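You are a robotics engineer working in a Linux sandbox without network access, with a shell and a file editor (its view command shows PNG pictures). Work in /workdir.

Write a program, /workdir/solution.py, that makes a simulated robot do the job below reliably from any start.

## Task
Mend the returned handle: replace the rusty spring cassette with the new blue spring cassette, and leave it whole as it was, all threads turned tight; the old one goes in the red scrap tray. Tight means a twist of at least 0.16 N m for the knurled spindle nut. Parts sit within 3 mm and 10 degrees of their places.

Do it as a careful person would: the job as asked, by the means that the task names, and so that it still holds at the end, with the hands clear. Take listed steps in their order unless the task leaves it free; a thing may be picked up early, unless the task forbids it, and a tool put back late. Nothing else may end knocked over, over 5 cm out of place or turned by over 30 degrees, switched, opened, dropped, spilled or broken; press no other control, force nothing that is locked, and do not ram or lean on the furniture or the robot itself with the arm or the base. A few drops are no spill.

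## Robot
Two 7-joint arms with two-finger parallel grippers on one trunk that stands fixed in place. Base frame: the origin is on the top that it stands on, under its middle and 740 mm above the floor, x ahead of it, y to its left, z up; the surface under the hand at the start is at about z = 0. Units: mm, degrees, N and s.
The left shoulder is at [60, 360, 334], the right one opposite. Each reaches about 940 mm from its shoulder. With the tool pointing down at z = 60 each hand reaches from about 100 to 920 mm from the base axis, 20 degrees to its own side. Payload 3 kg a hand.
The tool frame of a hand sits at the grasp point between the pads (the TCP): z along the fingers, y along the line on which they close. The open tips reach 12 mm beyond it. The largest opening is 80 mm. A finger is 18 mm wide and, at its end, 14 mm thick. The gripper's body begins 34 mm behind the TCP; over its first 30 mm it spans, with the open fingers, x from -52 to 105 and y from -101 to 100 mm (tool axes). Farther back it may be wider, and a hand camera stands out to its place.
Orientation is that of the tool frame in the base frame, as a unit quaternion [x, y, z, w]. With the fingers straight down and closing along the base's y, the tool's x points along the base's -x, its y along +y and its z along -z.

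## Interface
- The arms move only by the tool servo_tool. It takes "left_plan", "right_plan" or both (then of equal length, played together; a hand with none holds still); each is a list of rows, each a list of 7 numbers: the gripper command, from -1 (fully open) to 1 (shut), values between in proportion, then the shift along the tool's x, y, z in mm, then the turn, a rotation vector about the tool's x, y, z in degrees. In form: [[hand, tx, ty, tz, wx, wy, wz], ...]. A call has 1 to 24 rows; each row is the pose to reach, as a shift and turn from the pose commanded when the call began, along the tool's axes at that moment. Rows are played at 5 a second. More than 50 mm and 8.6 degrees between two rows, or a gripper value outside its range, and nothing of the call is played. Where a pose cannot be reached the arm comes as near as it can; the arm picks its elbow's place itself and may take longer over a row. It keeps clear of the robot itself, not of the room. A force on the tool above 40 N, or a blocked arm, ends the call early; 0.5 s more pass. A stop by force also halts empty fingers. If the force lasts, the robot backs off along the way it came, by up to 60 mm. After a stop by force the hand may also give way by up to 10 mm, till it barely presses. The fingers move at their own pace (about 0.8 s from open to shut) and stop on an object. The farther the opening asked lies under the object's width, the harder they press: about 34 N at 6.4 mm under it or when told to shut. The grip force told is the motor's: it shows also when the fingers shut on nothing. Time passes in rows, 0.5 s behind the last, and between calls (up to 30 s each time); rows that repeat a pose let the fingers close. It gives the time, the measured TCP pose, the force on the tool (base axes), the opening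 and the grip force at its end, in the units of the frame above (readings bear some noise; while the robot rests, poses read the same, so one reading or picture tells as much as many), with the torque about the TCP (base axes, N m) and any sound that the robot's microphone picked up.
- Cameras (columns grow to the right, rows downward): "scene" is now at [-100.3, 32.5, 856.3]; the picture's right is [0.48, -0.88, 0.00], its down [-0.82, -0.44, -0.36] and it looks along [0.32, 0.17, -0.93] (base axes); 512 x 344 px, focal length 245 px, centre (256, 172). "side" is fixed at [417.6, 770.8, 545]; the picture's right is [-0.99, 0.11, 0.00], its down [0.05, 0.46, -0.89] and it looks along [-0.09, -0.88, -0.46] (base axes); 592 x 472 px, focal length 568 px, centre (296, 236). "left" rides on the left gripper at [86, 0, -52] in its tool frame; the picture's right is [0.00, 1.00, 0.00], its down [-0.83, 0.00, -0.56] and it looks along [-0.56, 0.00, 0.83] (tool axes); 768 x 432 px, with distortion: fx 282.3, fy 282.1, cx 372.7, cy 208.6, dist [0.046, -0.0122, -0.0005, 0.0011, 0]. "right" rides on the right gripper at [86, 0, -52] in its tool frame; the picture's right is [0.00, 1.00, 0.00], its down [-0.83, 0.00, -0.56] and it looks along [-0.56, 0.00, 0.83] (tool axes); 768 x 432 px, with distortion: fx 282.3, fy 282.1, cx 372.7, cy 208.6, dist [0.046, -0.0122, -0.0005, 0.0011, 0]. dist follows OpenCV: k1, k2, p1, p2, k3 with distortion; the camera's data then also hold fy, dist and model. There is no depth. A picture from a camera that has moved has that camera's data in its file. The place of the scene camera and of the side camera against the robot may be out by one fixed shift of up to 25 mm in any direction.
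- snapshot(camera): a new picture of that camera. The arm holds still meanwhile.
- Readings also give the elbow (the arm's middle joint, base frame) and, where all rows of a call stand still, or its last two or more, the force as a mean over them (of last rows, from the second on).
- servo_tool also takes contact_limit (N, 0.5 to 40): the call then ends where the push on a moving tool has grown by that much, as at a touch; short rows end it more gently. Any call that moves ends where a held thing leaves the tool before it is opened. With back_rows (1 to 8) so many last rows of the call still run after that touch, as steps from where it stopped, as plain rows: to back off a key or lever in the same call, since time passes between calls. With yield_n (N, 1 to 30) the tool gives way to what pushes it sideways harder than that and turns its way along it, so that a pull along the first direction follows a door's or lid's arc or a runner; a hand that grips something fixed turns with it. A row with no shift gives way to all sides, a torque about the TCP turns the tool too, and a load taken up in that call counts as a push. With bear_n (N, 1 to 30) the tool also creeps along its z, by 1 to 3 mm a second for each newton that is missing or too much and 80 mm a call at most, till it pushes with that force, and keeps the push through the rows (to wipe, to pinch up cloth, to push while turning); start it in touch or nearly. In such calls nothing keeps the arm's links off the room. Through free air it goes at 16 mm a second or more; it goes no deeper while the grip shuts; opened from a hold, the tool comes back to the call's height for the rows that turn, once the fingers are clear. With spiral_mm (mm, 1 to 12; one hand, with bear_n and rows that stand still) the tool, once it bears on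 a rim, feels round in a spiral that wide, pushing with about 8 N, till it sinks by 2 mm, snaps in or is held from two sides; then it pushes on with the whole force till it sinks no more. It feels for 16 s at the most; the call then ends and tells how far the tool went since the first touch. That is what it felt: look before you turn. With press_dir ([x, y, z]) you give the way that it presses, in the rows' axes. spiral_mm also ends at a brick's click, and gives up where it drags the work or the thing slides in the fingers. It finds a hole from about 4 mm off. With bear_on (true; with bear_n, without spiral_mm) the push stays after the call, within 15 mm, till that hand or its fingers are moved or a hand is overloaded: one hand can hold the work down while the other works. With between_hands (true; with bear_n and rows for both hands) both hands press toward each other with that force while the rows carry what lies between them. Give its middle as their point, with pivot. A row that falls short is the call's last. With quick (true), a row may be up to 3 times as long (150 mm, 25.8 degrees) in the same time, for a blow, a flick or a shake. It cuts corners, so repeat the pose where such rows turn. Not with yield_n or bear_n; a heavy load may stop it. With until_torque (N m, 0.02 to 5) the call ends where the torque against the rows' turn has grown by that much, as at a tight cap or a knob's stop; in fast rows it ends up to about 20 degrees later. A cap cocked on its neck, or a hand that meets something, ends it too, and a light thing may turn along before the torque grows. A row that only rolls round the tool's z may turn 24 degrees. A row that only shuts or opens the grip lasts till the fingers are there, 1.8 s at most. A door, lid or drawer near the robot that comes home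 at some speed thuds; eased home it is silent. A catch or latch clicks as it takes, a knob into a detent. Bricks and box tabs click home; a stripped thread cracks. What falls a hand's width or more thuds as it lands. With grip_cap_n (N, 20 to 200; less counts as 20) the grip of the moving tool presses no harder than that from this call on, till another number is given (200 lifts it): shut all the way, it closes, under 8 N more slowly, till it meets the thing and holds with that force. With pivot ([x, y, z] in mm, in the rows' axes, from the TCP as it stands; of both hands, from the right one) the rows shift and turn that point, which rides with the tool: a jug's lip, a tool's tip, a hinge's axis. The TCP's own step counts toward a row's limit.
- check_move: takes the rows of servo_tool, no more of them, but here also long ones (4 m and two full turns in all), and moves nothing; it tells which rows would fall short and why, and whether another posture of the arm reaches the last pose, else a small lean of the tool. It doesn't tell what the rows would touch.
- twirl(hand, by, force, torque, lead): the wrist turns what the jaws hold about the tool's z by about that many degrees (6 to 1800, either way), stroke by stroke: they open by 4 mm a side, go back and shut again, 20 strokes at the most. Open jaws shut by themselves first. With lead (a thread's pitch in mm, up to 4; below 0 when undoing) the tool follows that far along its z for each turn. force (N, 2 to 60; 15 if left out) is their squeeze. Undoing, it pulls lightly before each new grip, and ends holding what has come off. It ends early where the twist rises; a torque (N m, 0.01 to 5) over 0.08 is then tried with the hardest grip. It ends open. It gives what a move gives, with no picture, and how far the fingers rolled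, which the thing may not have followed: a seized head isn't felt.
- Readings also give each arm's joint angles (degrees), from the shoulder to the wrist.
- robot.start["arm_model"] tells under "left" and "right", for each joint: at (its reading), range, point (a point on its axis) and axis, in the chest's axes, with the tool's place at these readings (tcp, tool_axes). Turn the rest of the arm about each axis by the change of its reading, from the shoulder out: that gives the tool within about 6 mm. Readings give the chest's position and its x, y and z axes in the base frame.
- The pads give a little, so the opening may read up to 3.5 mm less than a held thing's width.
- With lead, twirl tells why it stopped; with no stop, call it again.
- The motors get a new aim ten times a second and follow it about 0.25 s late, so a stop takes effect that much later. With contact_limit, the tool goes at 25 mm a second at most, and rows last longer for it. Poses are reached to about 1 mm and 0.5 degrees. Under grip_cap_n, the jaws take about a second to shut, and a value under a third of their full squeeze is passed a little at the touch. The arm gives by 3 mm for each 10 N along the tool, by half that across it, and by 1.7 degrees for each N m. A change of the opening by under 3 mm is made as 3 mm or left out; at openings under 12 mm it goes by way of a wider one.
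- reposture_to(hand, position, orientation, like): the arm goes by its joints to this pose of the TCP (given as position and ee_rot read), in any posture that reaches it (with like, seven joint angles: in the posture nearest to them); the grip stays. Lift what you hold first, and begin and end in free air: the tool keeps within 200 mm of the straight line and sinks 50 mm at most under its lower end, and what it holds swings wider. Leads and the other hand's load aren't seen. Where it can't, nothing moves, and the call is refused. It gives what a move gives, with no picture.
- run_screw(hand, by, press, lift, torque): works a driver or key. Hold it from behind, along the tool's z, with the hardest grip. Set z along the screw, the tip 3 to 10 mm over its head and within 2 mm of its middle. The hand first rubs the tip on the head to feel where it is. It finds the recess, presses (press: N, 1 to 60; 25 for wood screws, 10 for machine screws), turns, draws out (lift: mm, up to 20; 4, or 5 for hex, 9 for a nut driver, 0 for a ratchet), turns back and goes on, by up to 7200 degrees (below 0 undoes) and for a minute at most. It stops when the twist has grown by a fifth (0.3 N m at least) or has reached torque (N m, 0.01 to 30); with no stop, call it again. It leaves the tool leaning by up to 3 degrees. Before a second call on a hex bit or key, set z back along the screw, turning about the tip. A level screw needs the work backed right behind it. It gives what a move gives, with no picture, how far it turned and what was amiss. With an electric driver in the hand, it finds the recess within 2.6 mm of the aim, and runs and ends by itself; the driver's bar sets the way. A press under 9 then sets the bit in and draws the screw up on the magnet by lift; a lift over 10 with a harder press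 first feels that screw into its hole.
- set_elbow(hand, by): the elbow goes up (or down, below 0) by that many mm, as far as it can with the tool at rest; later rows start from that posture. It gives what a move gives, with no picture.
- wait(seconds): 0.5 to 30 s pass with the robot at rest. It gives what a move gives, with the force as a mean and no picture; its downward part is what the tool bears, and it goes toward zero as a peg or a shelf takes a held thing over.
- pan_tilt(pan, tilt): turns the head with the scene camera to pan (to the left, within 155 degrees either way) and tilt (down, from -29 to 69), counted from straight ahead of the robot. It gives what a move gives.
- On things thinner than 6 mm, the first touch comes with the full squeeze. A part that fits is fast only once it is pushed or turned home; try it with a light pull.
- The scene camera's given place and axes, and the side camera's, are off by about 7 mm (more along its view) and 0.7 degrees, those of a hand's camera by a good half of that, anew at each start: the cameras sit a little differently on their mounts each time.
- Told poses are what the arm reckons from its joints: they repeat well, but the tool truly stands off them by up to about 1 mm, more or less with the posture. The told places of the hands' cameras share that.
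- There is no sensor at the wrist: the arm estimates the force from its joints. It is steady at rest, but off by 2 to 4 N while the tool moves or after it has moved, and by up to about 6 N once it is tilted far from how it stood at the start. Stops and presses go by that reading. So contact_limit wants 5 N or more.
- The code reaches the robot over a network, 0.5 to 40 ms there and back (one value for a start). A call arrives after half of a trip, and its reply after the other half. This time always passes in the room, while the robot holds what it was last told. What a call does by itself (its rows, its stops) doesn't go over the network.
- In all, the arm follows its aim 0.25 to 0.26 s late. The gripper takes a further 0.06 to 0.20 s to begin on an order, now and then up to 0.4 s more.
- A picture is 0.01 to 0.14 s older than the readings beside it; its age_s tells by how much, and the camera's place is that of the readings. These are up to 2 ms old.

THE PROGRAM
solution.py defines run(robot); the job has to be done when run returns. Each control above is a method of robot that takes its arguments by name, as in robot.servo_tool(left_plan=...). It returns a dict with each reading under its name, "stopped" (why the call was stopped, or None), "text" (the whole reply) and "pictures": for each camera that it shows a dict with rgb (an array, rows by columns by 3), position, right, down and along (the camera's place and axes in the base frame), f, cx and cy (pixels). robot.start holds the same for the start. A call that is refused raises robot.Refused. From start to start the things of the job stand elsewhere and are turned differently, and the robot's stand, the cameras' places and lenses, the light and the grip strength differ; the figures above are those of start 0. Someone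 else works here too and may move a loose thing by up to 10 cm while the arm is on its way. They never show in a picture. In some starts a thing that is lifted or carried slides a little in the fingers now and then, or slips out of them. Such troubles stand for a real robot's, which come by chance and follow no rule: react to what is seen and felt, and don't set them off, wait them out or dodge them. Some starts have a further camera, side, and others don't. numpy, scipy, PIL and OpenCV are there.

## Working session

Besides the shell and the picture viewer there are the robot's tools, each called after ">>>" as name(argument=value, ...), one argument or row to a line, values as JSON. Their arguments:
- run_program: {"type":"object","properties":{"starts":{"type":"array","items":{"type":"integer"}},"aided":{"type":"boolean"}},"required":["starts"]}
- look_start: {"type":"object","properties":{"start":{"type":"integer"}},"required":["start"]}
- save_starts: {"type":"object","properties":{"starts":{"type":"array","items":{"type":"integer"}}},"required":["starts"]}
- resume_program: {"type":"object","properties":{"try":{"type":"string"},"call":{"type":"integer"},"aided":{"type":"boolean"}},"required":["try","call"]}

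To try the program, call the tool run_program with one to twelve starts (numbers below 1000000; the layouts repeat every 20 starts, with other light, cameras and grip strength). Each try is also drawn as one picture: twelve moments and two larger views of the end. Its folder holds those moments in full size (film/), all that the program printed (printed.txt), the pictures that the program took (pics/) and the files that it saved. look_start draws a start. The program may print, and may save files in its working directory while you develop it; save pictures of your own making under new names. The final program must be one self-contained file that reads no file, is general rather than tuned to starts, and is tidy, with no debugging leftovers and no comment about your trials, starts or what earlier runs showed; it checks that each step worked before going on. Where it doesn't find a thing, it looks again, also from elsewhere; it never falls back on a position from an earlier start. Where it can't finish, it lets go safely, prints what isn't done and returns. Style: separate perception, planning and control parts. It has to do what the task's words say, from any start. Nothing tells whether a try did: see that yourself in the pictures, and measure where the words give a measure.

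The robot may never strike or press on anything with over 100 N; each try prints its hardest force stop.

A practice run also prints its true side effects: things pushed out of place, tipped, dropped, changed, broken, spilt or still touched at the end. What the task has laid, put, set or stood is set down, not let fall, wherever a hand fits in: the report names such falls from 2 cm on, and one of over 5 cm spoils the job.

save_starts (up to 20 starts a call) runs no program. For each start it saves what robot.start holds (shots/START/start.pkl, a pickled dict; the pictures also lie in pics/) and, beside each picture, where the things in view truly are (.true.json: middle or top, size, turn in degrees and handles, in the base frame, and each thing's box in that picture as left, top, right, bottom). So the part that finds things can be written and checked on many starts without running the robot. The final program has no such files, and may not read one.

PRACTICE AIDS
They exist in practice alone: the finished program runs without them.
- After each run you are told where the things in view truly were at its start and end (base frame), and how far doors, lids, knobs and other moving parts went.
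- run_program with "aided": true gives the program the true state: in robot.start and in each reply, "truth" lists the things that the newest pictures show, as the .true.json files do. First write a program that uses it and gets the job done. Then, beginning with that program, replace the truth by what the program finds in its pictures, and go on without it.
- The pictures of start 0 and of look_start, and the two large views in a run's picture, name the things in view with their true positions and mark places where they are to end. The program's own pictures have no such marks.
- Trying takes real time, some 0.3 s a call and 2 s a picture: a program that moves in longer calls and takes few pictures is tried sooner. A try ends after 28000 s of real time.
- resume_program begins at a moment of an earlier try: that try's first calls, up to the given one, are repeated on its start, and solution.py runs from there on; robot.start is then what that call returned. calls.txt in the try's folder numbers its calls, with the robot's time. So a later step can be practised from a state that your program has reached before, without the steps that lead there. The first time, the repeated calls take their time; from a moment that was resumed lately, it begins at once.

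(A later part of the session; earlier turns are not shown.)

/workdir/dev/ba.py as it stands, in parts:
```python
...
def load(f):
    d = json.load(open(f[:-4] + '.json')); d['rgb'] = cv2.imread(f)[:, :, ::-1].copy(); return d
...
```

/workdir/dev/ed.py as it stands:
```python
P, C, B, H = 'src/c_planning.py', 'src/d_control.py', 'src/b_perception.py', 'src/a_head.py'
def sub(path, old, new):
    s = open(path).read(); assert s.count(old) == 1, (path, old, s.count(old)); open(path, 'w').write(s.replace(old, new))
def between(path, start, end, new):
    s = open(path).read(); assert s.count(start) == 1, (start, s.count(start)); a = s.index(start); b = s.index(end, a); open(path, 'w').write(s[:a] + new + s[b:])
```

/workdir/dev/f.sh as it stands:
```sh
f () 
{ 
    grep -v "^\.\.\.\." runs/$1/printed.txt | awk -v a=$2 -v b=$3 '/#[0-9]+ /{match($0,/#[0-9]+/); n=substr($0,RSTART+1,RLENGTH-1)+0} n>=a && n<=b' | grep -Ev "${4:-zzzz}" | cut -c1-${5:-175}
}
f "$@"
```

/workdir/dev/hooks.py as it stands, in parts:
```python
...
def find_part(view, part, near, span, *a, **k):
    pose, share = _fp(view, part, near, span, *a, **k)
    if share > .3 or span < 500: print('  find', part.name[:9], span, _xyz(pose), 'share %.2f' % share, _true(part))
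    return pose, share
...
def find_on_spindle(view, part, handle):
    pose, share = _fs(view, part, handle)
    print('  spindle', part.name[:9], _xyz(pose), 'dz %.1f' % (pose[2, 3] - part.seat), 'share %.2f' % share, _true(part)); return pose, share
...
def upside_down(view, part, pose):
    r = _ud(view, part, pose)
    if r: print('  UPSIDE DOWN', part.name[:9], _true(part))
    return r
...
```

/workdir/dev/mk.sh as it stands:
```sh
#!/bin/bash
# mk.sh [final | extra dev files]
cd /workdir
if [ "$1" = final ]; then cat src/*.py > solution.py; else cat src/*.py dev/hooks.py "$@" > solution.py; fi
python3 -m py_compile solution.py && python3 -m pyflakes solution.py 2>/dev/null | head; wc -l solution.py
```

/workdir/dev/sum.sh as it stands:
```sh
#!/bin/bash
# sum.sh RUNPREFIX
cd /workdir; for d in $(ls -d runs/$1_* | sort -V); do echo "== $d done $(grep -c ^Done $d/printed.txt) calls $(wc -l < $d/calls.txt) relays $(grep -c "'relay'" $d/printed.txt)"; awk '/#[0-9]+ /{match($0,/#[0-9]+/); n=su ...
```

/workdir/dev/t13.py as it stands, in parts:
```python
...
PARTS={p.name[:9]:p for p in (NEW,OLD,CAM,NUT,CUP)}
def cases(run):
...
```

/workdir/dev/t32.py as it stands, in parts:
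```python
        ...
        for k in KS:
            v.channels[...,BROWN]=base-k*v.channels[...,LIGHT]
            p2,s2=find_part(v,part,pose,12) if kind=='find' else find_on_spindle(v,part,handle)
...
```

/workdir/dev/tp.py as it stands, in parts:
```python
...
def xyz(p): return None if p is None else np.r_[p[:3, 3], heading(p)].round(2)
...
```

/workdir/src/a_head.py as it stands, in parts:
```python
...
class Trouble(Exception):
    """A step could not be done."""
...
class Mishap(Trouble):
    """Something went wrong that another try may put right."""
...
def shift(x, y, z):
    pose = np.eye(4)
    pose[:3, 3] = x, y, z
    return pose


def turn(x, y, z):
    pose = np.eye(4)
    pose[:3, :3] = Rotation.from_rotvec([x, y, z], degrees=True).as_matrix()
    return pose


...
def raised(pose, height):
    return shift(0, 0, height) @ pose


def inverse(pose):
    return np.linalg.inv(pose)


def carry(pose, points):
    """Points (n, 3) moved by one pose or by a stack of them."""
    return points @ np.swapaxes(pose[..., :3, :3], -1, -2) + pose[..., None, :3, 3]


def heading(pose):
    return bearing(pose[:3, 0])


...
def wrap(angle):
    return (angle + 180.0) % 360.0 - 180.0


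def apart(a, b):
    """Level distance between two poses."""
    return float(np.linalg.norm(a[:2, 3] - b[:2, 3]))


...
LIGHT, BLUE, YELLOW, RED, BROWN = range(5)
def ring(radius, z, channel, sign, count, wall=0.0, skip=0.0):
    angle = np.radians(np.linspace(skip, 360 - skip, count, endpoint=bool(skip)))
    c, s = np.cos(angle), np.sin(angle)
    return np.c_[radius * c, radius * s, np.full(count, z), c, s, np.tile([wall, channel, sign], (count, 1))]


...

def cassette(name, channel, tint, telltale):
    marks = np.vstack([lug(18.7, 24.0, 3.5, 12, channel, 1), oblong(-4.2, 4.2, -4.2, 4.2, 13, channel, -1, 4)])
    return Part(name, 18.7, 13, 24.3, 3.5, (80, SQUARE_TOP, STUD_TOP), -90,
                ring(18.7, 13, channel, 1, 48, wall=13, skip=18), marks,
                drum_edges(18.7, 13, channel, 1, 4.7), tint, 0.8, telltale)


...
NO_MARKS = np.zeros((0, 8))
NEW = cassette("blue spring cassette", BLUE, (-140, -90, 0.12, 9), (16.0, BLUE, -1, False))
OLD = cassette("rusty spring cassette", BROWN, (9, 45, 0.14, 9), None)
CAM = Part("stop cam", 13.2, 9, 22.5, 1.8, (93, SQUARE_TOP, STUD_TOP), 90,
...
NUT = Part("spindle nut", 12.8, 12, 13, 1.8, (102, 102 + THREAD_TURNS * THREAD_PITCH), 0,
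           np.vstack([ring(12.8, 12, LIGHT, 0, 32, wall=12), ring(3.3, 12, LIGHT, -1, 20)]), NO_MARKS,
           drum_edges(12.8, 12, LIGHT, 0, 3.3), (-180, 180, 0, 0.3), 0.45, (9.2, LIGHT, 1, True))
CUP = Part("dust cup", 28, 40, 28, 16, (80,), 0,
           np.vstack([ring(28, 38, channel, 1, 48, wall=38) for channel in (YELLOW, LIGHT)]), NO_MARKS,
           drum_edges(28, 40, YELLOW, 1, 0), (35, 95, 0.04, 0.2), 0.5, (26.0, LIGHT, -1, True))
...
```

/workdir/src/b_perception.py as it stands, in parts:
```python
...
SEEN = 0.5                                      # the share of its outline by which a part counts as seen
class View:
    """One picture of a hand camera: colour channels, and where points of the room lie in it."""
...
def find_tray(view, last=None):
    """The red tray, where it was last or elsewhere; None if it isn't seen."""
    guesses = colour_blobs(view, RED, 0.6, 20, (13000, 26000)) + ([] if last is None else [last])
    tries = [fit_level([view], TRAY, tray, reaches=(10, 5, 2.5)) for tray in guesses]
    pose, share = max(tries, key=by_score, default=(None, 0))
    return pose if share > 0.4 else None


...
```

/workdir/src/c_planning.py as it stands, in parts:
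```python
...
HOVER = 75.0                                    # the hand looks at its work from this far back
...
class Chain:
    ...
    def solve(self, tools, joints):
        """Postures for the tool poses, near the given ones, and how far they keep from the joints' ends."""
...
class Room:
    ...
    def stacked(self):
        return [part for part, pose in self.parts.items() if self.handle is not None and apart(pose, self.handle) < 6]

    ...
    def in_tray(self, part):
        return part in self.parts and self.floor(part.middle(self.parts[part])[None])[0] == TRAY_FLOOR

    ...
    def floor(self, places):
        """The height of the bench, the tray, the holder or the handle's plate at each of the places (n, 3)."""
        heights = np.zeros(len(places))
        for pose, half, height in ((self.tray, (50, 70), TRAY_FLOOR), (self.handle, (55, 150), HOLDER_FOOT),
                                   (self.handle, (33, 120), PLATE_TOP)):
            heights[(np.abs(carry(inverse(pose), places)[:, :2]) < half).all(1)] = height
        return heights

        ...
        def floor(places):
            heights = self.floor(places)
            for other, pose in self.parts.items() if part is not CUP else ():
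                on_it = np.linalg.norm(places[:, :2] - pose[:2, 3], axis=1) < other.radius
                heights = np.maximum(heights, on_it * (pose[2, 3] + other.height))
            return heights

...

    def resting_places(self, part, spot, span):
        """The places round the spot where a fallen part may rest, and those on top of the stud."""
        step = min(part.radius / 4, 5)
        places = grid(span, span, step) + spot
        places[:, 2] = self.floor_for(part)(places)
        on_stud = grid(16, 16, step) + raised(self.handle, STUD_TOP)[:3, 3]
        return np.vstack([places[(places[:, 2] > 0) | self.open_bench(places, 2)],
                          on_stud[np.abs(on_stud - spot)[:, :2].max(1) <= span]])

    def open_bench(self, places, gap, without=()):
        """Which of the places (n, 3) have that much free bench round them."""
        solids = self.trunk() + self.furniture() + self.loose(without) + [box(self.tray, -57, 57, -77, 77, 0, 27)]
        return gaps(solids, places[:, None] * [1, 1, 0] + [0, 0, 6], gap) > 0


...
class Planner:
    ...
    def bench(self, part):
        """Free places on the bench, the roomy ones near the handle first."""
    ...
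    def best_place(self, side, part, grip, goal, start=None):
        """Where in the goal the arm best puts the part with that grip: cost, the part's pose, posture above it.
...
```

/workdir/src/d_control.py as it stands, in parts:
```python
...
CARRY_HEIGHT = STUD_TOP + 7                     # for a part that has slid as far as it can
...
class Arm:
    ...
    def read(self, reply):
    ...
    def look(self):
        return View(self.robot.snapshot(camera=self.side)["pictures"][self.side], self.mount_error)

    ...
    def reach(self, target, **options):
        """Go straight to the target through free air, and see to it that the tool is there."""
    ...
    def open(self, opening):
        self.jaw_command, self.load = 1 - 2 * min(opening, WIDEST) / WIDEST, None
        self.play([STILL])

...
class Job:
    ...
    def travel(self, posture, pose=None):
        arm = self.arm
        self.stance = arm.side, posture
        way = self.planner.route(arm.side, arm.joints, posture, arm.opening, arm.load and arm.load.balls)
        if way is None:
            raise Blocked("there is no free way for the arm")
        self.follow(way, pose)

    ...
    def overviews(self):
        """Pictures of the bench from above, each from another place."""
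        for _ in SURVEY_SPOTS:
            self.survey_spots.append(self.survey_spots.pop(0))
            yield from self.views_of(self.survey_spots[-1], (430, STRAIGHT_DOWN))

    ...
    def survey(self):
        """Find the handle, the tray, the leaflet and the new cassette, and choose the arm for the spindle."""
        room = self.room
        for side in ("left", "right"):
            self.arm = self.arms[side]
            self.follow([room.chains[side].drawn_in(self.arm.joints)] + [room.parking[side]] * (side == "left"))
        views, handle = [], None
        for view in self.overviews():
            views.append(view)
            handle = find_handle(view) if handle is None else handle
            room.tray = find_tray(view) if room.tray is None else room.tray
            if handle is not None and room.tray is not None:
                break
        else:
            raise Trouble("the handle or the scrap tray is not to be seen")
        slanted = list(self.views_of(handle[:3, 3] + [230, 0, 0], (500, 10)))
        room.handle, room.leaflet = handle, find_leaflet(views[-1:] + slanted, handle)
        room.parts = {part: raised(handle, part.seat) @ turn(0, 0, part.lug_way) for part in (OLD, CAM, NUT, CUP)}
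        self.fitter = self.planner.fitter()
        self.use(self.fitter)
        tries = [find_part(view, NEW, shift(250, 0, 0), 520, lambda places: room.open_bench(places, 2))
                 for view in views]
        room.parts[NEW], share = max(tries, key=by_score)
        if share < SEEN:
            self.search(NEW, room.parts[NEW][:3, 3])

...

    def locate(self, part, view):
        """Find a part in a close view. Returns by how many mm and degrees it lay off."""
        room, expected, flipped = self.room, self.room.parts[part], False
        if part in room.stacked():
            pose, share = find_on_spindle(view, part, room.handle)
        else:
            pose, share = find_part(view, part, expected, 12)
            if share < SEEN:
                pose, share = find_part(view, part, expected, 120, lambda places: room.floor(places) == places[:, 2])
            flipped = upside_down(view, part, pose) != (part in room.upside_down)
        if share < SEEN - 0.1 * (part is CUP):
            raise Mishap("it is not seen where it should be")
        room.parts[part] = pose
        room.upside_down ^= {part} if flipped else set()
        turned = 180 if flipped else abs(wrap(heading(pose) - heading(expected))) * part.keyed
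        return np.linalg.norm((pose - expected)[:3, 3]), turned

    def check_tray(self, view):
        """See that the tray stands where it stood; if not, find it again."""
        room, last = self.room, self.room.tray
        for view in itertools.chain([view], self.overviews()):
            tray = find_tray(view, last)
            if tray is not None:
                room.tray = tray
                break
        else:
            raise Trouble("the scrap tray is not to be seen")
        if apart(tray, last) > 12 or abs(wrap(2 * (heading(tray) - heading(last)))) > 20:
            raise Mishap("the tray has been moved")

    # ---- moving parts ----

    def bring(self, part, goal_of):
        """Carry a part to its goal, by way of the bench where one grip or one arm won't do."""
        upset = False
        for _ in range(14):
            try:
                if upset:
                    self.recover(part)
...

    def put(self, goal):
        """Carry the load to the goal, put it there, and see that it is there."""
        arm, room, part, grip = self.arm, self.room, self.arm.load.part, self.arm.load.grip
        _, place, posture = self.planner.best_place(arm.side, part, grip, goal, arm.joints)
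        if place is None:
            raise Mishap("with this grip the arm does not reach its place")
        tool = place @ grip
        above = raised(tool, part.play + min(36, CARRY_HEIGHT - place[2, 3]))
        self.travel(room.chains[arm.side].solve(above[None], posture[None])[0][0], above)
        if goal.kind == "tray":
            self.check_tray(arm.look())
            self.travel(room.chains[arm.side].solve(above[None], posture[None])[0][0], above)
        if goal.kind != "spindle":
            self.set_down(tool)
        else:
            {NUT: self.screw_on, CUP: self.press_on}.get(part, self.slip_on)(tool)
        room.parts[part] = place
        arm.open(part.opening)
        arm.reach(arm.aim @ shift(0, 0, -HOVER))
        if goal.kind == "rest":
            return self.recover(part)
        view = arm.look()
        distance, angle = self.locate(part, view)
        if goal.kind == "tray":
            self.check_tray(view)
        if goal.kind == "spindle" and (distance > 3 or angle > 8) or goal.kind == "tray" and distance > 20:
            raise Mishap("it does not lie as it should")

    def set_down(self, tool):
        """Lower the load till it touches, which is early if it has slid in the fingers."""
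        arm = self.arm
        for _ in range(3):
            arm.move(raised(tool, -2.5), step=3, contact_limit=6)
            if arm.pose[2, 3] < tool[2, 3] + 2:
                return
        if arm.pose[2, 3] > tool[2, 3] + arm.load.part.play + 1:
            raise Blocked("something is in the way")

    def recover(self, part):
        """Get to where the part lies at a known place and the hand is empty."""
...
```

```bash
cd /workdir && dev/f.sh 038_start83 136 175 "servo|repos" 200; cat > dev/t35.py <<'E'
# false shares of the wide search where the part is absent
exec(open('/workdir/dev/t13.py').read().split("if __name__")[0])
part=PARTS[sys.argv[1]]; k=float(sys.argv[2]); out=[]
for run in sorted(r.split('/')[-1] for a in sys.argv[3:] for r in glob.glob('/workdir/runs/'+a+'*')):
    seen=set()
    for run,n,kind,p,pose,share,true,f,me,handle in cases(run):
        if (p,kind,round(pose[2,3])) in seen or p is part or kind!='find': continue
        seen.add((p,kind,round(pose[2,3]))); v=View(load(f),me); v.channels[...,BROWN]-=k*v.channels[...,LIGHT]
        q,s=find_part(v,part,pose,120); out.append((round(s,2),run[4:],n,p.name[:5],xyz(q)[:3].round().tolist()))
print(len(out),*sorted(out,reverse=True)[:12],sep='\n')
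E
python3 dev/t35.py "rusty spr" 0.3 036 038 &  python3 dev/t35.py "rusty spr" 0 036 038; wait
```

```text
   #138 look left 
  spindle stop cam (300.3 -70.0 93.0 y90.2 t0.0) dz 0.0 share 0.66 TRUE [300.0, -66.0, 98.0] y-89.0 t0
Done: fit the stop cam
  leg spindle n ('left', '(303.0 -15.0 93.8 y-90.8 t0.0)', 'aside 0', 'direct', 'cost 0.0') 0.1s
   #140 look left 
  find spindle n 12 (303.1 -15.3 80.0 y-165.8 t0.0) share 0.48 TRUE [302.0, -15.0, 86.0] y-171.0 t0
  find spindle n 120 (303.1 -15.3 80.0 y-165.8 t0.0) share 0.48 TRUE [302.0, -15.0, 86.0] y-171.0 t0
The spindle nut: it is not seen where it should be. Trying again.
   #143 look left 
   #145 look left 
  spindle spindle n (300.3 -70.0 108.2 y-0.8 t0.0) dz 6.2 share 0.61 TRUE [302.0, -15.0, 86.0] y-171.0 t0
  spindle spindle n (300.3 -70.0 102.0 y-0.8 t0.0) dz 0.0 share 0.12 TRUE [302.0, -15.0, 86.0] y-171.0 t0
   #147 look left 
   #150 look left 
   #152 look left 
   #154 look left 
   #156 look left 
  UNCHANGED 0.75 foot 0.72 plate 0.58 [([300.0, -66.0, 98.0], '16/1,13/1,10/9,18/2,11/1', False), ([302.0, -15.0, 86.0], '16/6,16/6,15/6,18/8,11/8', False)]
  fallen spindle n 5 0.59 (303 -14 86) t0 b0 | 0.25 (248 -31 21) t90 b84 | 0.20 (262 -38 21) t90 b87 TRUE [302.0, -15.0, 86.0] y-171.0 t0
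   #159 look left 
   #162 look left 
   #164 look left 
  INSPECT spindle n 3 0.63 (303 -15 86) t0 b0 | 0.63 (303 -15 86) t0 b0 TRUE [302.0, -15.0, 86.0] y-171.0 t0
  find spindle n 3 (303.0 -14.4 80.0 y0.0 t0.0) share 0.69 TRUE [302.0, -15.0, 86.0] y-171.0 t0
  find spindle n 3 (302.2 -15.1 80.0 y0.0 t0.0) share 0.35 TRUE [302.0, -15.0, 86.0] y-171.0 t0
  find spindle n 3 (301.9 -14.5 80.0 y0.0 t0.0) share 0.35 TRUE [302.0, -15.0, 86.0] y-171.0 t0
  leg spindle n ('left', '(303.0 -14.5 93.8 y-90.0 t0.0)', 'aside 0', 'relay', 'cost 1.4') 0.6s
62
(0.78, 'start74', 52, 'spind', [249.0, 30.0, 80.0])
(0.76, 'start80', 181, 'stop ', [201.0, -70.0, 80.0])
(0.76, 'start77', 75, 'stop ', [250.0, -20.0, 80.0])
(0.76, 'start66', 69, 'stop ', [299.0, -20.0, 80.0])
(0.76, 'start60', 76, 'stop ', [199.0, -70.0, 80.0])
(0.74, 'start90', 75, 'stop ', [201.0, -20.0, 80.0])
(0.74, 'start72', 69, 'stop ', [301.0, -21.0, 80.0])
(0.73, 'start46', 66, 'stop ', [301.0, -20.0, 80.0])
(0.72, 'start62', 74, 'stop ', [249.0, -21.0, 80.0])
(0.7, 'start78', 75, 'stop ', [250.0, -170.0, 80.0])
(0.68, 'start65', 54, 'spind', [250.0, 81.0, 80.0])
(0.67, 'start65', 66, 'stop ', [250.0, 80.0, 80.0])
62
(0.82, 'start74', 52, 'spind', [249.0, 29.0, 80.0])
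(0.76, 'start90', 75, 'stop ', [201.0, -20.0, 80.0])
(0.76, 'start65', 54, 'spind', [250.0, 80.0, 80.0])
(0.74, 'start77', 75, 'stop ', [250.0, -20.0, 80.0])
(0.74, 'start72', 69, 'stop ', [301.0, -21.0, 80.0])
(0.74, 'start62', 74, 'stop ', [249.0, -21.0, 80.0])
(0.73, 'start78', 75, 'stop ', [250.0, -170.0, 80.0])
(0.72, 'start60', 76, 'stop ', [199.0, -70.0, 80.0])
(0.72, 'start46', 66, 'stop ', [301.0, -20.0, 80.0])
(0.7, 'start83', 72, 'stop ', [302.0, -70.0, 80.0])
(0.7, 'start66', 69, 'stop ', [299.0, -20.0, 80.0])
(0.68, 'start80', 181, 'stop ', [201.0, -70.0, 80.0])
```

```bash
cd /workdir && cat > dev/t35.py <<'E'
# false shares where the part is absent
exec(open('/workdir/dev/t13.py').read().split("if __name__")[0])
part=PARTS[sys.argv[1]]; k=float(sys.argv[2]); out={12:[],120:[]}; rng=np.random.default_rng(0)
for run in sorted(r.split('/')[-1] for a in sys.argv[3:] for r in glob.glob('/workdir/runs/'+a+'*')):
    seen=set()
    for run,n,kind,p,pose,share,true,f,me,handle in cases(run):
        if (p,kind,round(pose[2,3])) in seen or p is part or kind!='find': continue
        seen.add((p,kind,round(pose[2,3]))); v=View(load(f),me); v.channels[...,BROWN]-=k*v.channels[...,LIGHT]
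        def allowed(pl):
            l=carry(inverse(handle),pl); on=(np.abs(l[:,:2])<(33,120)).all(1)
            ok=(on==(pose[2,3]>70))&(np.hypot(l[:,0],l[:,1])>25)&(np.linalg.norm(pl[:,:2]-pose[:2,3],axis=1)>25)
            return ok&(np.hypot(l[:,0],l[:,1]-54)>25) if part is NUT else ok
        for span,near in ((12,shift(*turn(0,0,rng.uniform(0,360))[:3,0]*45)@pose),(120,pose)):
            q,s=find_part(v,part,near,span,allowed); out[span].append((round(s,2),run[4:],n,p.name[:5],xyz(q)[:3].round().tolist()))
for span,o in out.items(): print(part.name,span,len(o),*sorted(o,reverse=True)[:6],sep='\n  ')
E
python3 dev/t35.py "rusty spr" 0.3 035 036 038 > /tmp/a &  python3 dev/t35.py "spindle n" 0 035 036 038; wait; cat /tmp/a
```

```text
spindle nut
  12
  113
  (0.38, 'start79', 82, 'rusty', [327.0, 292.0, 4.0])
  (0.38, 'start76', 66, 'stop ', [271.0, 44.0, 80.0])
  (0.38, 'start52', 67, 'stop ', [269.0, -99.0, 80.0])
  (0.38, 'start45', 67, 'stop ', [219.0, 4.0, 80.0])
  (0.37, 'start52', 87, 'blue ', [361.0, 67.0, 0.0])
  (0.35, 'start60', 132, 'rusty', [231.0, 227.0, 4.0])
spindle nut
  120
  113
  (0.67, 'start57', 45, 'dust ', [51.0, -275.0, 0.0])
  (0.65, 'start55', 33, 'dust ', [53.0, 274.0, 0.0])
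  (0.65, 'start45', 34, 'dust ', [52.0, 274.0, 0.0])
  (0.63, 'start78', 45, 'dust ', [52.0, -275.0, 0.0])
  (0.63, 'start75', 35, 'dust ', [52.0, 275.0, 0.0])
  (0.63, 'start46', 38, 'dust ', [54.0, -274.0, 0.0])
rusty spring cassette
  12
  106
  (0.35, 'start76', 54, 'spind', [281.0, 165.0, 80.0])
  (0.34, 'start52', 87, 'blue ', [377.0, 6.0, 0.0])
  (0.33, 'start66', 57, 'spind', [278.0, -5.0, 80.0])
  (0.33, 'start56', 54, 'spind', [288.0, 106.0, 80.0])
  (0.3, 'start80', 169, 'spind', [220.0, -53.0, 80.0])
  (0.29, 'start90', 75, 'stop ', [208.0, -44.0, 80.0])
rusty spring cassette
  120
  106
  (0.55, 'start62', 45, 'dust ', [206.0, -19.0, 0.0])
  (0.49, 'start76', 34, 'dust ', [257.0, 79.0, 0.0])
  (0.45, 'start56', 34, 'dust ', [251.0, 92.0, 0.0])
  (0.43, 'start72', 40, 'dust ', [20.0, -184.0, 0.0])
  (0.39, 'start79', 35, 'dust ', [240.0, 29.0, 0.0])
  (0.39, 'start76', 54, 'spind', [287.0, 103.0, 80.0])
```

```bash
cd /workdir && cat dev/t28.py | head -30; sed -e 's/^KS=.*/KS=[(0,0),(0,.3),(.3,0),(.3,.3),(.2,.3)]; rows=[]; import dataclasses/' -e 's/v.channels\[...,BROWN\]=base-k\*v.channels\[...,LIGHT\]/v.channels[...,BROWN]=base-k[0]*v.channels[...,LIGHT]; part=dataclasses.replace(OLD,rings=ring(18.7-k[1],13,BROWN,1,48,wall=13,skip=18))/' dev/t32.py > dev/t36.py; python3 dev/t36.py x 034 035 036 038
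```

```text
import sys; sys.path.insert(0,'/workdir/dev')
exec(open('/workdir/dev/t13.py').read().split("if __name__")[0])
ims=[]
for run in sorted(r.split('/')[-1] for a in sys.argv[1:] for r in glob.glob('/workdir/runs/'+a+'*')):
    for run,n,kind,part,pose,share,true,f,me,handle in cases(run):
        m=re.search(r'TRUE \[(\S+), (\S+), (\S+)\]',true)
        if kind!='spindle' or not m or part is not NUT: continue
        t=np.array(m.groups(),float); ok=np.linalg.norm(t[:2]-pose[:2,3])<3
        if not ok or share>0.65: continue
        v=View(load(f),me); p2,s2=find_on_spindle(v,part,handle)
        print(run[4:],n,'%.2f %.2f z%.0f true z%.0f'%(share,s2,p2[2,3],t[2]-6),end=' | ')
        im=overlay(v,part.outline,p2,3,45); cv2.putText(im,'%s:%d %.2f'%(run[4:],n,s2),(3,12),0,.4,(255,255,0),1); ims.append(im)
sheet(ims[:10],5)
bench 19
   k (0, 0) share [0.39 0.5  0.61 0.93] err [1.03 2.08 2.19] yaw [0.73 2.21 4.18]
   k (0, 0.3) share [0.48 0.6  0.76 0.93] err [1.06 1.8  2.02] yaw [0.3  1.11 2.8 ]
   k (0.3, 0) share [0.46 0.53 0.66 0.96] err [0.87 1.68 1.91] yaw [0.43 1.4  4.48]
   k (0.3, 0.3) share [0.56 0.7  0.8  0.98] err [1.02 1.6  1.98] yaw [0.27 1.31 4.55]
   k (0.2, 0.3) share [0.56 0.7  0.82 0.98] err [1.07 1.62 1.99] yaw [0.29 1.88 4.5 ]
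spindle 54
   k (0, 0) share [0.52 0.63 0.78 0.9 ] err [0.79 1.45 1.56] yaw [2.25 3.51 5.6 ]
   k (0, 0.3) share [0.56 0.66 0.79 0.94] err [0.79 1.45 1.56] yaw [1.76 3.51 5.36]
   k (0.3, 0) share [0.62 0.68 0.79 0.95] err [0.79 1.45 1.56] yaw [2.52 3.66 4.33]
   k (0.3, 0.3) share [0.54 0.66 0.79 0.95] err [0.79 1.45 1.56] yaw [1.97 4.18 5.47]
   k (0.2, 0.3) share [0.59 0.66 0.79 0.93] err [0.79 1.45 1.56] yaw [1.97 3.77 4.8 ]
spindle absent 30
   k (0, 0) share [0.   0.   0.06 0.17] err [278.48 367.6  422.37] yaw [104.23 162.4  169.69]
   k (0, 0.3) share [0.   0.   0.09 0.17] err [278.48 367.6  422.37] yaw [106.38 162.4  169.67]
   k (0.3, 0) share [0.   0.   0.07 0.24] err [278.48 367.6  422.37] yaw [102.76 170.02 178.  ]
   k (0.3, 0.3) share [0.   0.   0.07 0.27] err [278.48 367.6  422.37] yaw [102.67 170.72 178.  ]
   k (0.2, 0.3) share [0.   0.   0.09 0.26] err [278.48 367.6  422.37] yaw [ 63.9 170.6 178. ]
tray 38
   k (0, 0) share [0.46 0.6  0.77 0.9 ] err [0.91 1.51 1.98] yaw [1.64 3.03 3.38]
   k (0, 0.3) share [0.55 0.58 0.69 0.8 ] err [0.99 1.53 2.34] yaw [1.38 2.78 4.34]
   k (0.3, 0) share [0.46 0.58 0.74 0.91] err [0.91 1.55 2.05] yaw [1.88 3.77 4.95]
   k (0.3, 0.3) share [0.48 0.53 0.62 0.78] err [0.97 1.42 2.37] yaw [2.07 3.39 5.55]
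   k (0.2, 0.3) share [0.5  0.55 0.63 0.78] err [0.98 1.47 2.36] yaw [1.97 3.74 5.45]
```

```bash
cd /workdir && cat > /tmp/e.py <<'E'
exec(open('dev/ed.py').read())
sub(H, """def cassette(name, channel, tint, telltale):
""", """def cassette(name, channel, coloured_to, tint, telltale):
    \"\"\"A spring cassette whose colour reaches out to that radius.\"\"\"
""")
sub(H, "ring(18.7, 13, channel, 1, 48, wall=13, skip=18), marks,", "ring(coloured_to, 13, channel, 1, 48, wall=13, skip=18), marks,")
sub(H, '''cassette("blue spring cassette", BLUE, (''', '''cassette("blue spring cassette", BLUE, 18.7, (''')
sub(H, '''cassette("rusty spring cassette", BROWN, (''', '''cassette("rusty spring cassette", BROWN, 18.4, (''')
between(C, "    def locate(self, part, view):", "    # ---- moving parts ----", '''    def locate(self, part, view):
        """Find a part in a close view. Returns by how many mm and degrees it lay off.

        A fainter outline will do where the part is expected than anywhere else.
        """
        room, expected, flipped = self.room, self.room.parts[part], False
        if part in room.stacked():
            pose, share = find_on_spindle(view, part, room.handle)
        else:
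            pose, share = find_part(view, part, expected, 12)
            if share < SEEN:
                pose, share = find_part(view, part, expected, 120, lambda places: room.supported(part, places))
            flipped = upside_down(view, part, pose) != (part in room.upside_down)
        if share < SEEN - 0.1 * (apart(pose, expected) < 5):
            raise Mishap("it is not seen where it should be")
        room.parts[part] = pose
        room.upside_down ^= {part} if flipped else set()
        turned = 180 if flipped else abs(wrap(heading(pose) - heading(expected))) * part.keyed
        return np.linalg.norm((pose - expected)[:3, 3]), turned

    def locate_tray(self, view):
        """Find the tray anew in a close view, or else from above."""
        for view in itertools.chain([view], self.overviews()):
            tray = find_tray(view, self.room.tray)
            if tray is not None:
                self.room.tray = tray
                return
        raise Trouble("the scrap tray is not to be seen")

''')
between(C, "    def put(self, goal):", "    def set_down(self, tool):", '''    def hover_over(self, goal):
        """Carry the load to above the handiest place in the goal. Returns that place."""
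        arm, part, grip = self.arm, self.arm.load.part, self.arm.load.grip
        _, place, posture = self.planner.best_place(arm.side, part, grip, goal, arm.joints)
        if place is None:
            raise Mishap("with this grip the arm does not reach its place")
        above = raised(place @ grip, part.play + min(36, CARRY_HEIGHT - place[2, 3]))
        self.travel(self.room.chains[arm.side].solve(above[None], posture[None])[0][0], above)
        return place

    def put(self, goal):
        """Carry the load to the goal, put it there, and see that it is there."""
        arm, room, part = self.arm, self.room, self.arm.load.part
        place = self.hover_over(goal)
        if goal.kind == "tray":
            self.locate_tray(arm.look())
            place = self.hover_over(self.planner.tray(part))
        fit = {NUT: self.screw_on, CUP: self.press_on}.get(part, self.slip_on)
        (fit if goal.kind == "spindle" else self.set_down)(place @ arm.load.grip)
        room.parts[part] = place
        arm.open(part.opening)
        arm.reach(arm.aim @ shift(0, 0, -HOVER))
        if goal.kind == "rest":
            return self.recover(part)
        view = arm.look()
        if goal.kind == "tray":
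            self.locate_tray(view)
        distance, angle = self.locate(part, view)
        if goal.kind == "spindle" and (distance > 3 or angle > 8) or goal.kind == "tray" and not room.in_tray(part):
            raise Mishap("it does not lie as it should")

''')
sub(P, '''    def resting_places(self, part, spot, span):''', '''    def supported(self, part, places):
        """Which of the places (n, 3) are on the floor there, and not inside something that stands on the bench."""
        return (self.floor(places) == places[:, 2]) & ((places[:, 2] > 0) | self.open_bench(places, 2, [part]))

    def resting_places(self, part, spot, span):''')
sub(C, '''        tries = [find_part(view, NEW, shift(250, 0, 0), 520, lambda places: room.open_bench(places, 2))
                 for view in views]
''', '''        tries = [find_part(view, NEW, shift(250, 0, 0), 520, lambda places: room.supported(NEW, places))
                 for view in views]
''')
E
python3 /tmp/e.py; dev/mk.sh; grep -c "stopped on its way" runs/03[4-8]*/printed.txt | grep -v ":0"; grep -h -B2 "stopped on its way" runs/03[4-68]*/printed.txt | cut -c1-170
```

```text
2002 solution.py
runs/035_start58/printed.txt:1
runs/036_start75/printed.txt:1
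runs/037_start90/printed.txt:1
   #95 340s l servo2  (357.7 -104.0 55.7 y-166.7 t0.1) f[0,1,3] op79.7/0  
   #96 343s l servo9 contac=10 (357.5 -104.1 24.9 y-166.7 t0.3) f[1,-1,1] op79.7/0 row9 TOUCH 
The blue spring cassette: the hand was stopped on its way. Trying again.
--
   #278 619s l servo2  (116.0 -121.2 54.8 y-0.3 t20.0) f[0,-3,0] op57.4/0  
   #279 621s l servo9 contac=10 (104.2 -121.0 21.3 y-0.3 t20.0) f[0,-3,1] op57.4/0 row9 TOUCH 
The blue spring cassette: the hand was stopped on its way. Trying again.
```

>>> run_program(
  starts=[100,102,105,106,110,112,115,117,118,93,94,96],
  aided=true,
)

```text
start 100: the program ran to its end; ended at 728 s after 332 calls; force stops 0; side effects: none; picture: runs/039_start100/film.png
truly, at the start (base frame, mm): blue spring cassette middle [23.0, -157.0, 7.0], turned 40.0 degrees; dust cup middle [200.0, -70.0, 100.0], turned -90.0 degrees; red scrap tray top [190.0, 210.0, 4.0], turned -90.0 degrees; handle leaflet middle [484.0, -49.0, 133.0], turned -87.0 degrees; foam block middle [770.0, 290.0, 130.0]; returns carton middle [520.0, 360.0, 65.0], turned -88.0 degrees; test bin middle [520.0, -550.0, 38.0], turned -93.0 degrees; foam block middle [870.0, 290.0, 130.0]; open lock box middle [900.0, -30.0, 155.0], turned 90.0 degrees
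truly, at the end (base frame, mm): blue spring cassette middle [-54.0, -110.0, 7.0], turned 37.0 degrees; stop cam middle [200.0, -124.0, 85.0], turned -90.0 degrees; knurled spindle nut middle [200.0, -15.0, 86.0], turned 172.0 degrees; dust cup middle [300.0, -320.0, 20.0], turned -120.0 degrees; rusty spring cassette middle [183.0, 212.0, 11.0], turned 150.0 degrees; red scrap tray top [190.0, 210.0, 4.0], turned -90.0 degrees; returns carton middle [520.0, 360.0, 65.0], turned -88.0 degrees; red scrap tray middle [190.0, 210.0, 13.0], turned -90.0 degrees
.........................................................................................................................................................................................................................................................................................................................................................................................................................................................................................................................................................................................................................................................................................................................................................................................................................................................................................................................................................................................................................................................................................................................................................................................................................................................................................................................................................................................................................................................................................................................................................................................................................................................................................................................................................................................................................................................................................................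..........................................................................................................................................................................................................................................................................................................................................................................................................................................................................................................................................................................................................................................................................................

start 102: the program ran to its end; ended at 771 s after 240 calls; force stops 1, the hardest at 40 N; side effects: none; picture: runs/039_start102/film.png
truly, at the start (base frame, mm): blue spring cassette middle [183.0, -262.0, 7.0], turned -34.0 degrees; dust cup middle [250.0, -20.0, 100.0], turned -90.0 degrees; red scrap tray top [240.0, 260.0, 4.0], turned -90.0 degrees; foam block middle [820.0, 340.0, 130.0]; returns carton middle [570.0, 410.0, 65.0], turned -88.0 degrees; handle leaflet middle [439.0, -103.0, 133.0], turned -100.0 degrees; foam block middle [920.0, 340.0, 130.0]; test bin middle [570.0, -500.0, 38.0], turned -93.0 degrees
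truly, at the end (base frame, mm): blue spring cassette middle [250.0, -23.0, 87.0], turned -90.0 degrees; dust cup middle [250.0, -20.0, 100.0], turned 61.0 degrees; rusty spring cassette middle [243.0, 262.0, 11.0], turned 1.0 degrees; red scrap tray top [240.0, 260.0, 4.0], turned -90.0 degrees
....................................................................................................................................................................................................................................................................................................................................................................................................................................................................................................................................................................................................................................................................................................................................................................................................................................................................................................................................................................................................................................................................................................................................................................................................................................................................................................................................................................................................................................................................................................................................................................................................................................................................................................................................................................................................................................................................................................................................................................................................................................................................................................................................................................................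...............................................................................................................................................................................................................................................................................................................................................................................................................

start 105: the program ran to its end; ended at 697 s after 221 calls; force stops 0; side effects: none; picture: runs/039_start105/film.png
truly, at the start (base frame, mm): blue spring cassette middle [192.0, -250.0, 7.0], turned -164.0 degrees; dust cup middle [250.0, 80.0, 100.0], turned -90.0 degrees; red scrap tray top [240.0, 360.0, 4.0], turned -90.0 degrees; returns carton middle [570.0, 510.0, 65.0], turned -88.0 degrees; handle leaflet middle [460.0, 124.0, 133.0], turned -90.0 degrees; foam block middle [820.0, 440.0, 130.0]; test bin middle [570.0, -400.0, 38.0], turned -93.0 degrees; red scrap tray middle [240.0, 360.0, 13.0], turned -90.0 degrees; foam block middle [920.0, 440.0, 130.0]
truly, at the end (base frame, mm): blue spring cassette middle [250.0, 77.0, 87.0], turned -92.0 degrees; stop cam middle [250.0, 84.0, 98.0], turned -94.0 degrees; dust cup middle [250.0, 80.0, 100.0], turned -119.0 degrees; rusty spring cassette middle [244.0, 361.0, 11.0], turned 1.0 degrees; red scrap tray top [240.0, 360.0, 4.0], turned -90.0 degrees; returns carton middle [570.0, 510.0, 65.0], turned -88.0 degrees
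................................................................................................................................................................................................................................................................................................................................................................................................................................................................................................................................................................................................................................................................................................................................................................................................................................................................................................................................................................................................................................................................................................................................................................................................................................................................................................................................................................................................................................................................................................................................................................................................................................................................................................................................................................................................................................................................................................................................................................................................................................................................................................................................................................................................................................................................................................................................................................................................................................................................................................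...................................................................................................

start 106: the program ran to its end; ended at 638 s after 186 calls; force stops 0; side effects: none; picture: runs/039_start106/film.png
truly, at the start (base frame, mm): blue spring cassette middle [212.0, 18.0, 7.0], turned -126.0 degrees; dust cup middle [300.0, -20.0, 100.0], turned -90.0 degrees; red scrap tray top [290.0, 260.0, 4.0], turned -90.0 degrees; handle leaflet middle [503.0, 8.0, 133.0], turned -81.0 degrees; returns carton middle [620.0, 410.0, 65.0], turned -88.0 degrees; red scrap tray middle [290.0, 260.0, 13.0], turned -90.0 degrees; foam block middle [870.0, 340.0, 130.0]
truly, at the end (base frame, mm): blue spring cassette middle [300.0, -23.0, 87.0], turned -90.0 degrees; dust cup middle [300.0, -20.0, 100.0], turned -135.0 degrees; rusty spring cassette middle [307.0, 259.0, 11.0], turned 0.0 degrees; red scrap tray top [290.0, 260.0, 4.0], turned -90.0 degrees; test bin middle [620.0, -500.0, 38.0], turned -93.0 degrees
.............................................................................................................................................................................................................................................................................................................................................................................................................................................................................................................................................................................................................................................................................................................................................................................................................................................................................................................................................................................................................................................................................................................................................................................................................................................................................................................................................................................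......................................................................................................................................................................................................................................................................................................................................................................................................................................................................................................................................................................................................................................................................................................................................................................................................................................................................................................................................................................................................................................................................................................................................................................................................................

start 110: the program ran to its end; ended at 757 s after 237 calls; force stops 0; side effects: none; picture: runs/039_start110/film.png
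truly, at the start (base frame, mm): blue spring cassette middle [334.0, -247.0, 7.0], turned 85.0 degrees; dust cup middle [200.0, -20.0, 100.0], turned -90.0 degrees; red scrap tray top [190.0, 260.0, 4.0], turned -90.0 degrees; handle leaflet middle [511.0, -78.0, 133.0], turned -90.0 degrees; foam block middle [770.0, 340.0, 130.0]; returns carton middle [520.0, 410.0, 65.0], turned -88.0 degrees
truly, at the end (base frame, mm): blue spring cassette middle [200.0, -23.0, 87.0], turned -91.0 degrees; dust cup middle [200.0, -20.0, 100.0], turned -119.0 degrees; rusty spring cassette middle [188.0, 262.0, 11.0], turned 150.0 degrees; red scrap tray top [190.0, 260.0, 4.0], turned -90.0 degrees
...........................................................................................................................................................................................................................................................................................................................................................................................................................................................................................................................................................................................................................................................................................................................................................................................................................................................................................................................................................................................................................................................................................................................................................................................................................................................................................................................................................................................................................................................................................................................................................................................................................................................................................................................................................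........................................................................................................................................................................................................................................................................................................................................................................................................................................................................................................................................................................................................................................................................................................................................................................................................................................

start 112: the program ran to its end; ended at 728 s after 237 calls; force stops 1, the hardest at 42 N; side effects: none; picture: runs/039_start112/film.png
truly, at the start (base frame, mm): blue spring cassette middle [396.0, 30.0, 7.0], turned 148.0 degrees; dust cup middle [300.0, -20.0, 100.0], turned -90.0 degrees; red scrap tray top [290.0, 260.0, 4.0], turned -90.0 degrees; handle leaflet middle [576.0, -1.0, 133.0], turned -80.0 degrees; returns carton middle [620.0, 410.0, 65.0], turned -88.0 degrees; foam block middle [870.0, 340.0, 130.0]
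truly, at the end (base frame, mm): blue spring cassette middle [300.0, -23.0, 87.0], turned -90.0 degrees; dust cup middle [300.0, -20.0, 100.0], turned -52.0 degrees; rusty spring cassette middle [308.0, 260.0, 11.0], turned -2.0 degrees; red scrap tray top [290.0, 260.0, 4.0], turned -90.0 degrees
..................................................................................................................................................................................................................................................................................................................................................................................................................................................................................................................................................................................................................................................................................................................................................................................................................................................................................................................................................................................................................................................................................................................................................................................................................................................................................................................................................................................................................................................................................................................................................................................................................................................................................................................................................................................................................................................................................................................................................................................................................................................................................................................................................................................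.................................................................................................................................................................................................................................................................................................................................................................................................................

start 115: the program ran to its end; ended at 692 s after 216 calls; force stops 0; side effects: none; picture: runs/039_start115/film.png
truly, at the start (base frame, mm): blue spring cassette middle [37.0, -111.0, 7.0], turned -15.0 degrees; dust cup middle [250.0, 30.0, 100.0], turned -90.0 degrees; red scrap tray top [240.0, 310.0, 4.0], turned -90.0 degrees; returns carton middle [570.0, 460.0, 65.0], turned -88.0 degrees; handle leaflet middle [457.0, -33.0, 133.0], turned -101.0 degrees; foam block middle [820.0, 390.0, 130.0]; red scrap tray middle [240.0, 310.0, 13.0], turned -90.0 degrees
truly, at the end (base frame, mm): blue spring cassette middle [250.0, 28.0, 87.0], turned -89.0 degrees; dust cup middle [250.0, 30.0, 100.0], turned 15.0 degrees; rusty spring cassette middle [241.0, 311.0, 11.0], turned 1.0 degrees; red scrap tray top [240.0, 310.0, 4.0], turned -90.0 degrees; returns carton middle [570.0, 460.0, 65.0], turned -88.0 degrees
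................................................................................................................................................................................................................................................................................................................................................................................................................................................................................................................................................................................................................................................................................................................................................................................................................................................................................................................................................................................................................................................................................................................................................................................................................................................................................................................................................................................................................................................................................................................................................................................................................................................................................................................................................................................................................................................................................................................................................................................................................................................................................................................................................................................................................................................................................................................................................................................................................................................................................................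...................................................................................................

start 117: the program ran to its end; ended at 675 s after 200 calls; force stops 1, the hardest at 40 N; side effects: none; picture: runs/039_start117/film.png
truly, at the start (base frame, mm): blue spring cassette middle [115.0, 28.0, 7.0], turned 88.0 degrees; dust cup middle [250.0, -20.0, 100.0], turned -90.0 degrees; red scrap tray top [240.0, 260.0, 4.0], turned -90.0 degrees; foam block middle [820.0, 340.0, 130.0]; returns carton middle [570.0, 410.0, 65.0], turned -88.0 degrees; foam block middle [920.0, 340.0, 130.0]; handle leaflet middle [499.0, -11.0, 133.0], turned -90.0 degrees; foam block middle [1020.0, 340.0, 130.0]
truly, at the end (base frame, mm): blue spring cassette middle [250.0, -23.0, 87.0], turned -90.0 degrees; dust cup middle [250.0, -20.0, 100.0], turned -150.0 degrees; rusty spring cassette middle [256.0, 262.0, 11.0], turned -3.0 degrees; red scrap tray top [240.0, 260.0, 4.0], turned -90.0 degrees; test bin middle [570.0, -500.0, 38.0], turned -93.0 degrees
......................................................................................................................................................................................................................................................................................................................................................................................................................................................................................................................................................................................................................................................................................................................................................................................................................................................................................................................................................................................................................................................................................................................................................................................................................................................................................................................................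.............................................................................................................................................................................................................................................................................................................................................................................................................................................................................................................................................................................................................................................................................................................................................................................................................................................................................................................................................................................................................................................................................................................................................................................................................................................................

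start 118: the program ran to its end; ended at 700 s after 192 calls; force stops 0; side effects: none; picture: runs/039_start118/film.png
truly, at the start (base frame, mm): blue spring cassette middle [359.0, -122.0, 7.0], turned -111.0 degrees; dust cup middle [250.0, -170.0, 100.0], turned -90.0 degrees; red scrap tray top [240.0, 110.0, 4.0], turned -90.0 degrees; handle leaflet middle [531.0, -184.0, 133.0], turned -96.0 degrees; test bin middle [570.0, -650.0, 38.0], turned -93.0 degrees; returns carton middle [570.0, 260.0, 65.0], turned -88.0 degrees; foam block middle [820.0, 190.0, 130.0]
truly, at the end (base frame, mm): blue spring cassette middle [250.0, -172.0, 87.0], turned -89.0 degrees; dust cup middle [250.0, -170.0, 100.0], turned -90.0 degrees; rusty spring cassette middle [258.0, 109.0, 11.0], turned -3.0 degrees; red scrap tray top [240.0, 110.0, 4.0], turned -90.0 degrees; test bin middle [570.0, -650.0, 38.0], turned -93.0 degrees
...............................................................................................................................................................................................................................................................................................................................................................................................................................................................................................................................................................................................................................................................................................................................................................................................................................................................................................................................................................................................................................................................................................................................................................................................................................................................................................................................................................................................................................................................................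....................................................................................................................................................................................................................................................................................................................................................................................................................................................................................................................................................................................................................................................................................................................................................................................................................................................................................................................................................................................................................................................................................................................

start 93: the program ran to its end; ended at 798 s after 214 calls; force stops 0; side effects: none; picture: runs/039_start93/film.png
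truly, at the start (base frame, mm): blue spring cassette middle [133.0, -135.0, 7.0], turned -4.0 degrees; dust cup middle [300.0, -120.0, 100.0], turned -90.0 degrees; red scrap tray top [290.0, 160.0, 4.0], turned -90.0 degrees; handle leaflet middle [582.0, -152.0, 133.0], turned -96.0 degrees; returns carton middle [620.0, 310.0, 65.0], turned -88.0 degrees; red scrap tray middle [290.0, 160.0, 13.0], turned -90.0 degrees
truly, at the end (base frame, mm): blue spring cassette middle [300.0, -122.0, 87.0], turned -90.0 degrees; stop cam middle [300.0, -115.0, 98.0], turned -90.0 degrees; knurled spindle nut middle [461.0, -268.0, 13.0], turned 167.0 degrees; dust cup middle [420.0, 120.0, 20.0], turned -90.0 degrees; rusty spring cassette middle [305.0, 160.0, 11.0], turned 2.0 degrees; red scrap tray top [290.0, 160.0, 4.0], turned -90.0 degrees; test bin middle [620.0, -600.0, 38.0], turned -93.0 degrees
.................................................................................................................................................................................................................................................................................................................................................................................................................................................................................................................................................................................................................................................................................................................................................................................................................................................................................................................................................................................................................................................................................................................................................................................................................................................................................................................................................................................................................................................................................................................................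..................................................................................................................................................................................................................................................................................................................................................................................................................................................................................................................................................................................................................................................................................................................................................................................................................................................................................................................................................................................................................................................................

start 94: the program ran to its end; ended at 811 s after 253 calls; force stops 0; side effects: none; picture: runs/039_start94/film.png
truly, at the start (base frame, mm): blue spring cassette middle [250.0, -181.0, 7.0], turned -146.0 degrees; dust cup middle [250.0, 30.0, 100.0], turned -90.0 degrees; red scrap tray top [240.0, 310.0, 4.0], turned -90.0 degrees; handle leaflet middle [553.0, -47.0, 133.0], turned -93.0 degrees; returns carton middle [570.0, 460.0, 65.0], turned -88.0 degrees; foam block middle [820.0, 390.0, 130.0]; red scrap tray middle [240.0, 310.0, 13.0], turned -90.0 degrees
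truly, at the end (base frame, mm): blue spring cassette middle [250.0, 28.0, 87.0], turned -89.0 degrees; dust cup middle [250.0, 30.0, 100.0], turned 135.0 degrees; rusty spring cassette middle [241.0, 311.0, 11.0], turned 2.0 degrees; red scrap tray top [240.0, 310.0, 4.0], turned -90.0 degrees; returns carton middle [570.0, 460.0, 65.0], turned -88.0 degrees
...................................................................................................................................................................................................................................................................................................................................................................................................................................................................................................................................................................................................................................................................................................................................................................................................................................................................................................................................................................................................................................................................................................................................................................................................................................................................................................................................................................................................................................................................................................................................................................................................................................................................................................................................................................................................................................................................................................................................................................................................................................................................................................................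................................................................................................................................................................................................................................................................................................................................................................................................................................................................................

start 96: the program ran to its end; ended at 625 s after 191 calls; force stops 0; side effects: none; picture: runs/039_start96/film.png
truly, at the start (base frame, mm): blue spring cassette middle [348.0, -197.0, 7.0], turned 110.0 degrees; dust cup middle [300.0, 80.0, 100.0], turned -90.0 degrees; red scrap tray top [290.0, 360.0, 4.0], turned -90.0 degrees; returns carton middle [620.0, 510.0, 65.0], turned -88.0 degrees; handle leaflet middle [494.0, 98.0, 133.0], turned -82.0 degrees; foam block middle [870.0, 440.0, 130.0]; red scrap tray middle [290.0, 360.0, 13.0], turned -90.0 degrees
truly, at the end (base frame, mm): blue spring cassette middle [300.0, 77.0, 87.0], turned -89.0 degrees; dust cup middle [300.0, 80.0, 100.0], turned -105.0 degrees; rusty spring cassette middle [286.0, 361.0, 11.0], turned 177.0 degrees; red scrap tray top [290.0, 360.0, 4.0], turned -90.0 degrees; returns carton middle [620.0, 510.0, 65.0], turned -88.0 degrees
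................................................................................................................................................................................................................................................................................................................................................................................................................................................................................................................................................................................................................................................................................................................................................................................................................................................................................................................................................................................................................................................................................................................................................................................................................................................................................................................................................................................................................................................................................................................................................................................................................................................................................................................................................................................................................................................................................................................................................................................................................................................................................................................................................................................................................................................................................................................................................................................................................................................................................................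...................................................................................................
```

```bash
cd /workdir && dev/sum.sh 039 6 2>&1 | grep -v " look " | cut -c1-170; grep -h -i -E "force on the tool|above 40|blocked" runs/039_start{102,112,117}/printed.txt | cut -c1-220
```

```text
== runs/039_start93 done 7 calls 214 relays 0
   #105 The blue: it has slipped out of the fingers.
   #169 The spindle nut: it does not turn tight.
== runs/039_start94 done 9 calls 253 relays 2
   #165 The spindle nut: it is not seen where it should be.
== runs/039_start96 done 9 calls 191 relays 1
== runs/039_start100 done 5 calls 330 relays 2
   #129 The rusty: it has slipped out of the fingers.
   #158 The rusty: it has slipped out of the fingers.
   #217 The blue: the jaws did not close on it.
   #231    REFUSED reposture_to left [  88. -170.  174.] [ 74.  10.  15. 134. -41.  35. -99.] it found no way there; nothing moved
   #326 Stopped: no arm can carry the blue to its place. Not done: fit the blue cassette; fit the stop cam; fit the nut and turn it tight; press on the dust cup.
   #327    REFUSED reposture_to right [205. 300. 343.] [  67.   14.   13.  103.  -17.   49. -167.] it found no way there; nothing moved
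== runs/039_start102 done 9 calls 240 relays 2
== runs/039_start105 done 9 calls 220 relays 2
   #83    REFUSED reposture_to right [149. 241. 292.] [ 68.  15.  17. 105. -11.  65. -96.] it found no way there; nothing moved
   #88 The blue: the hand fell short of its place.
== runs/039_start106 done 9 calls 186 relays 1
== runs/039_start110 done 9 calls 237 relays 2
== runs/039_start112 done 9 calls 237 relays 2
   #176 The dust cup: it has slipped out of the fingers.
   #200 The dust cup: it does not snap home.
== runs/039_start115 done 9 calls 216 relays 1
== runs/039_start117 done 9 calls 200 relays 1
== runs/039_start118 done 9 calls 192 relays 1
   #172 478s l servo1  (249.3 -19.8 95.5 y-89.8 t0.2) f[-3,-1,4] op57.6/0 stops so far: 1, the hardest at 40 N | row1 the force on the tool passed its limit at 40 N (the readings are from after the stop) 
   #200 667s l servo15  (301.0 -20.2 110.0 y15.1 t0.5) f[0,0,2] op55.5/34 stops so far: 1, the hardest at 42 N | row6 the force on the tool passed its limit at 42 N (the readings are from after the stop) 
   #155 433s l servo15 contac=6 (249.4 -19.6 124.1 y-105.1 t0.5) f[1,1,0] op24.5/42 stops so far: 1, the hardest at 40 N | row14 the force on the tool passed its limit at 40 N (the readings are from after the stop) 
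```

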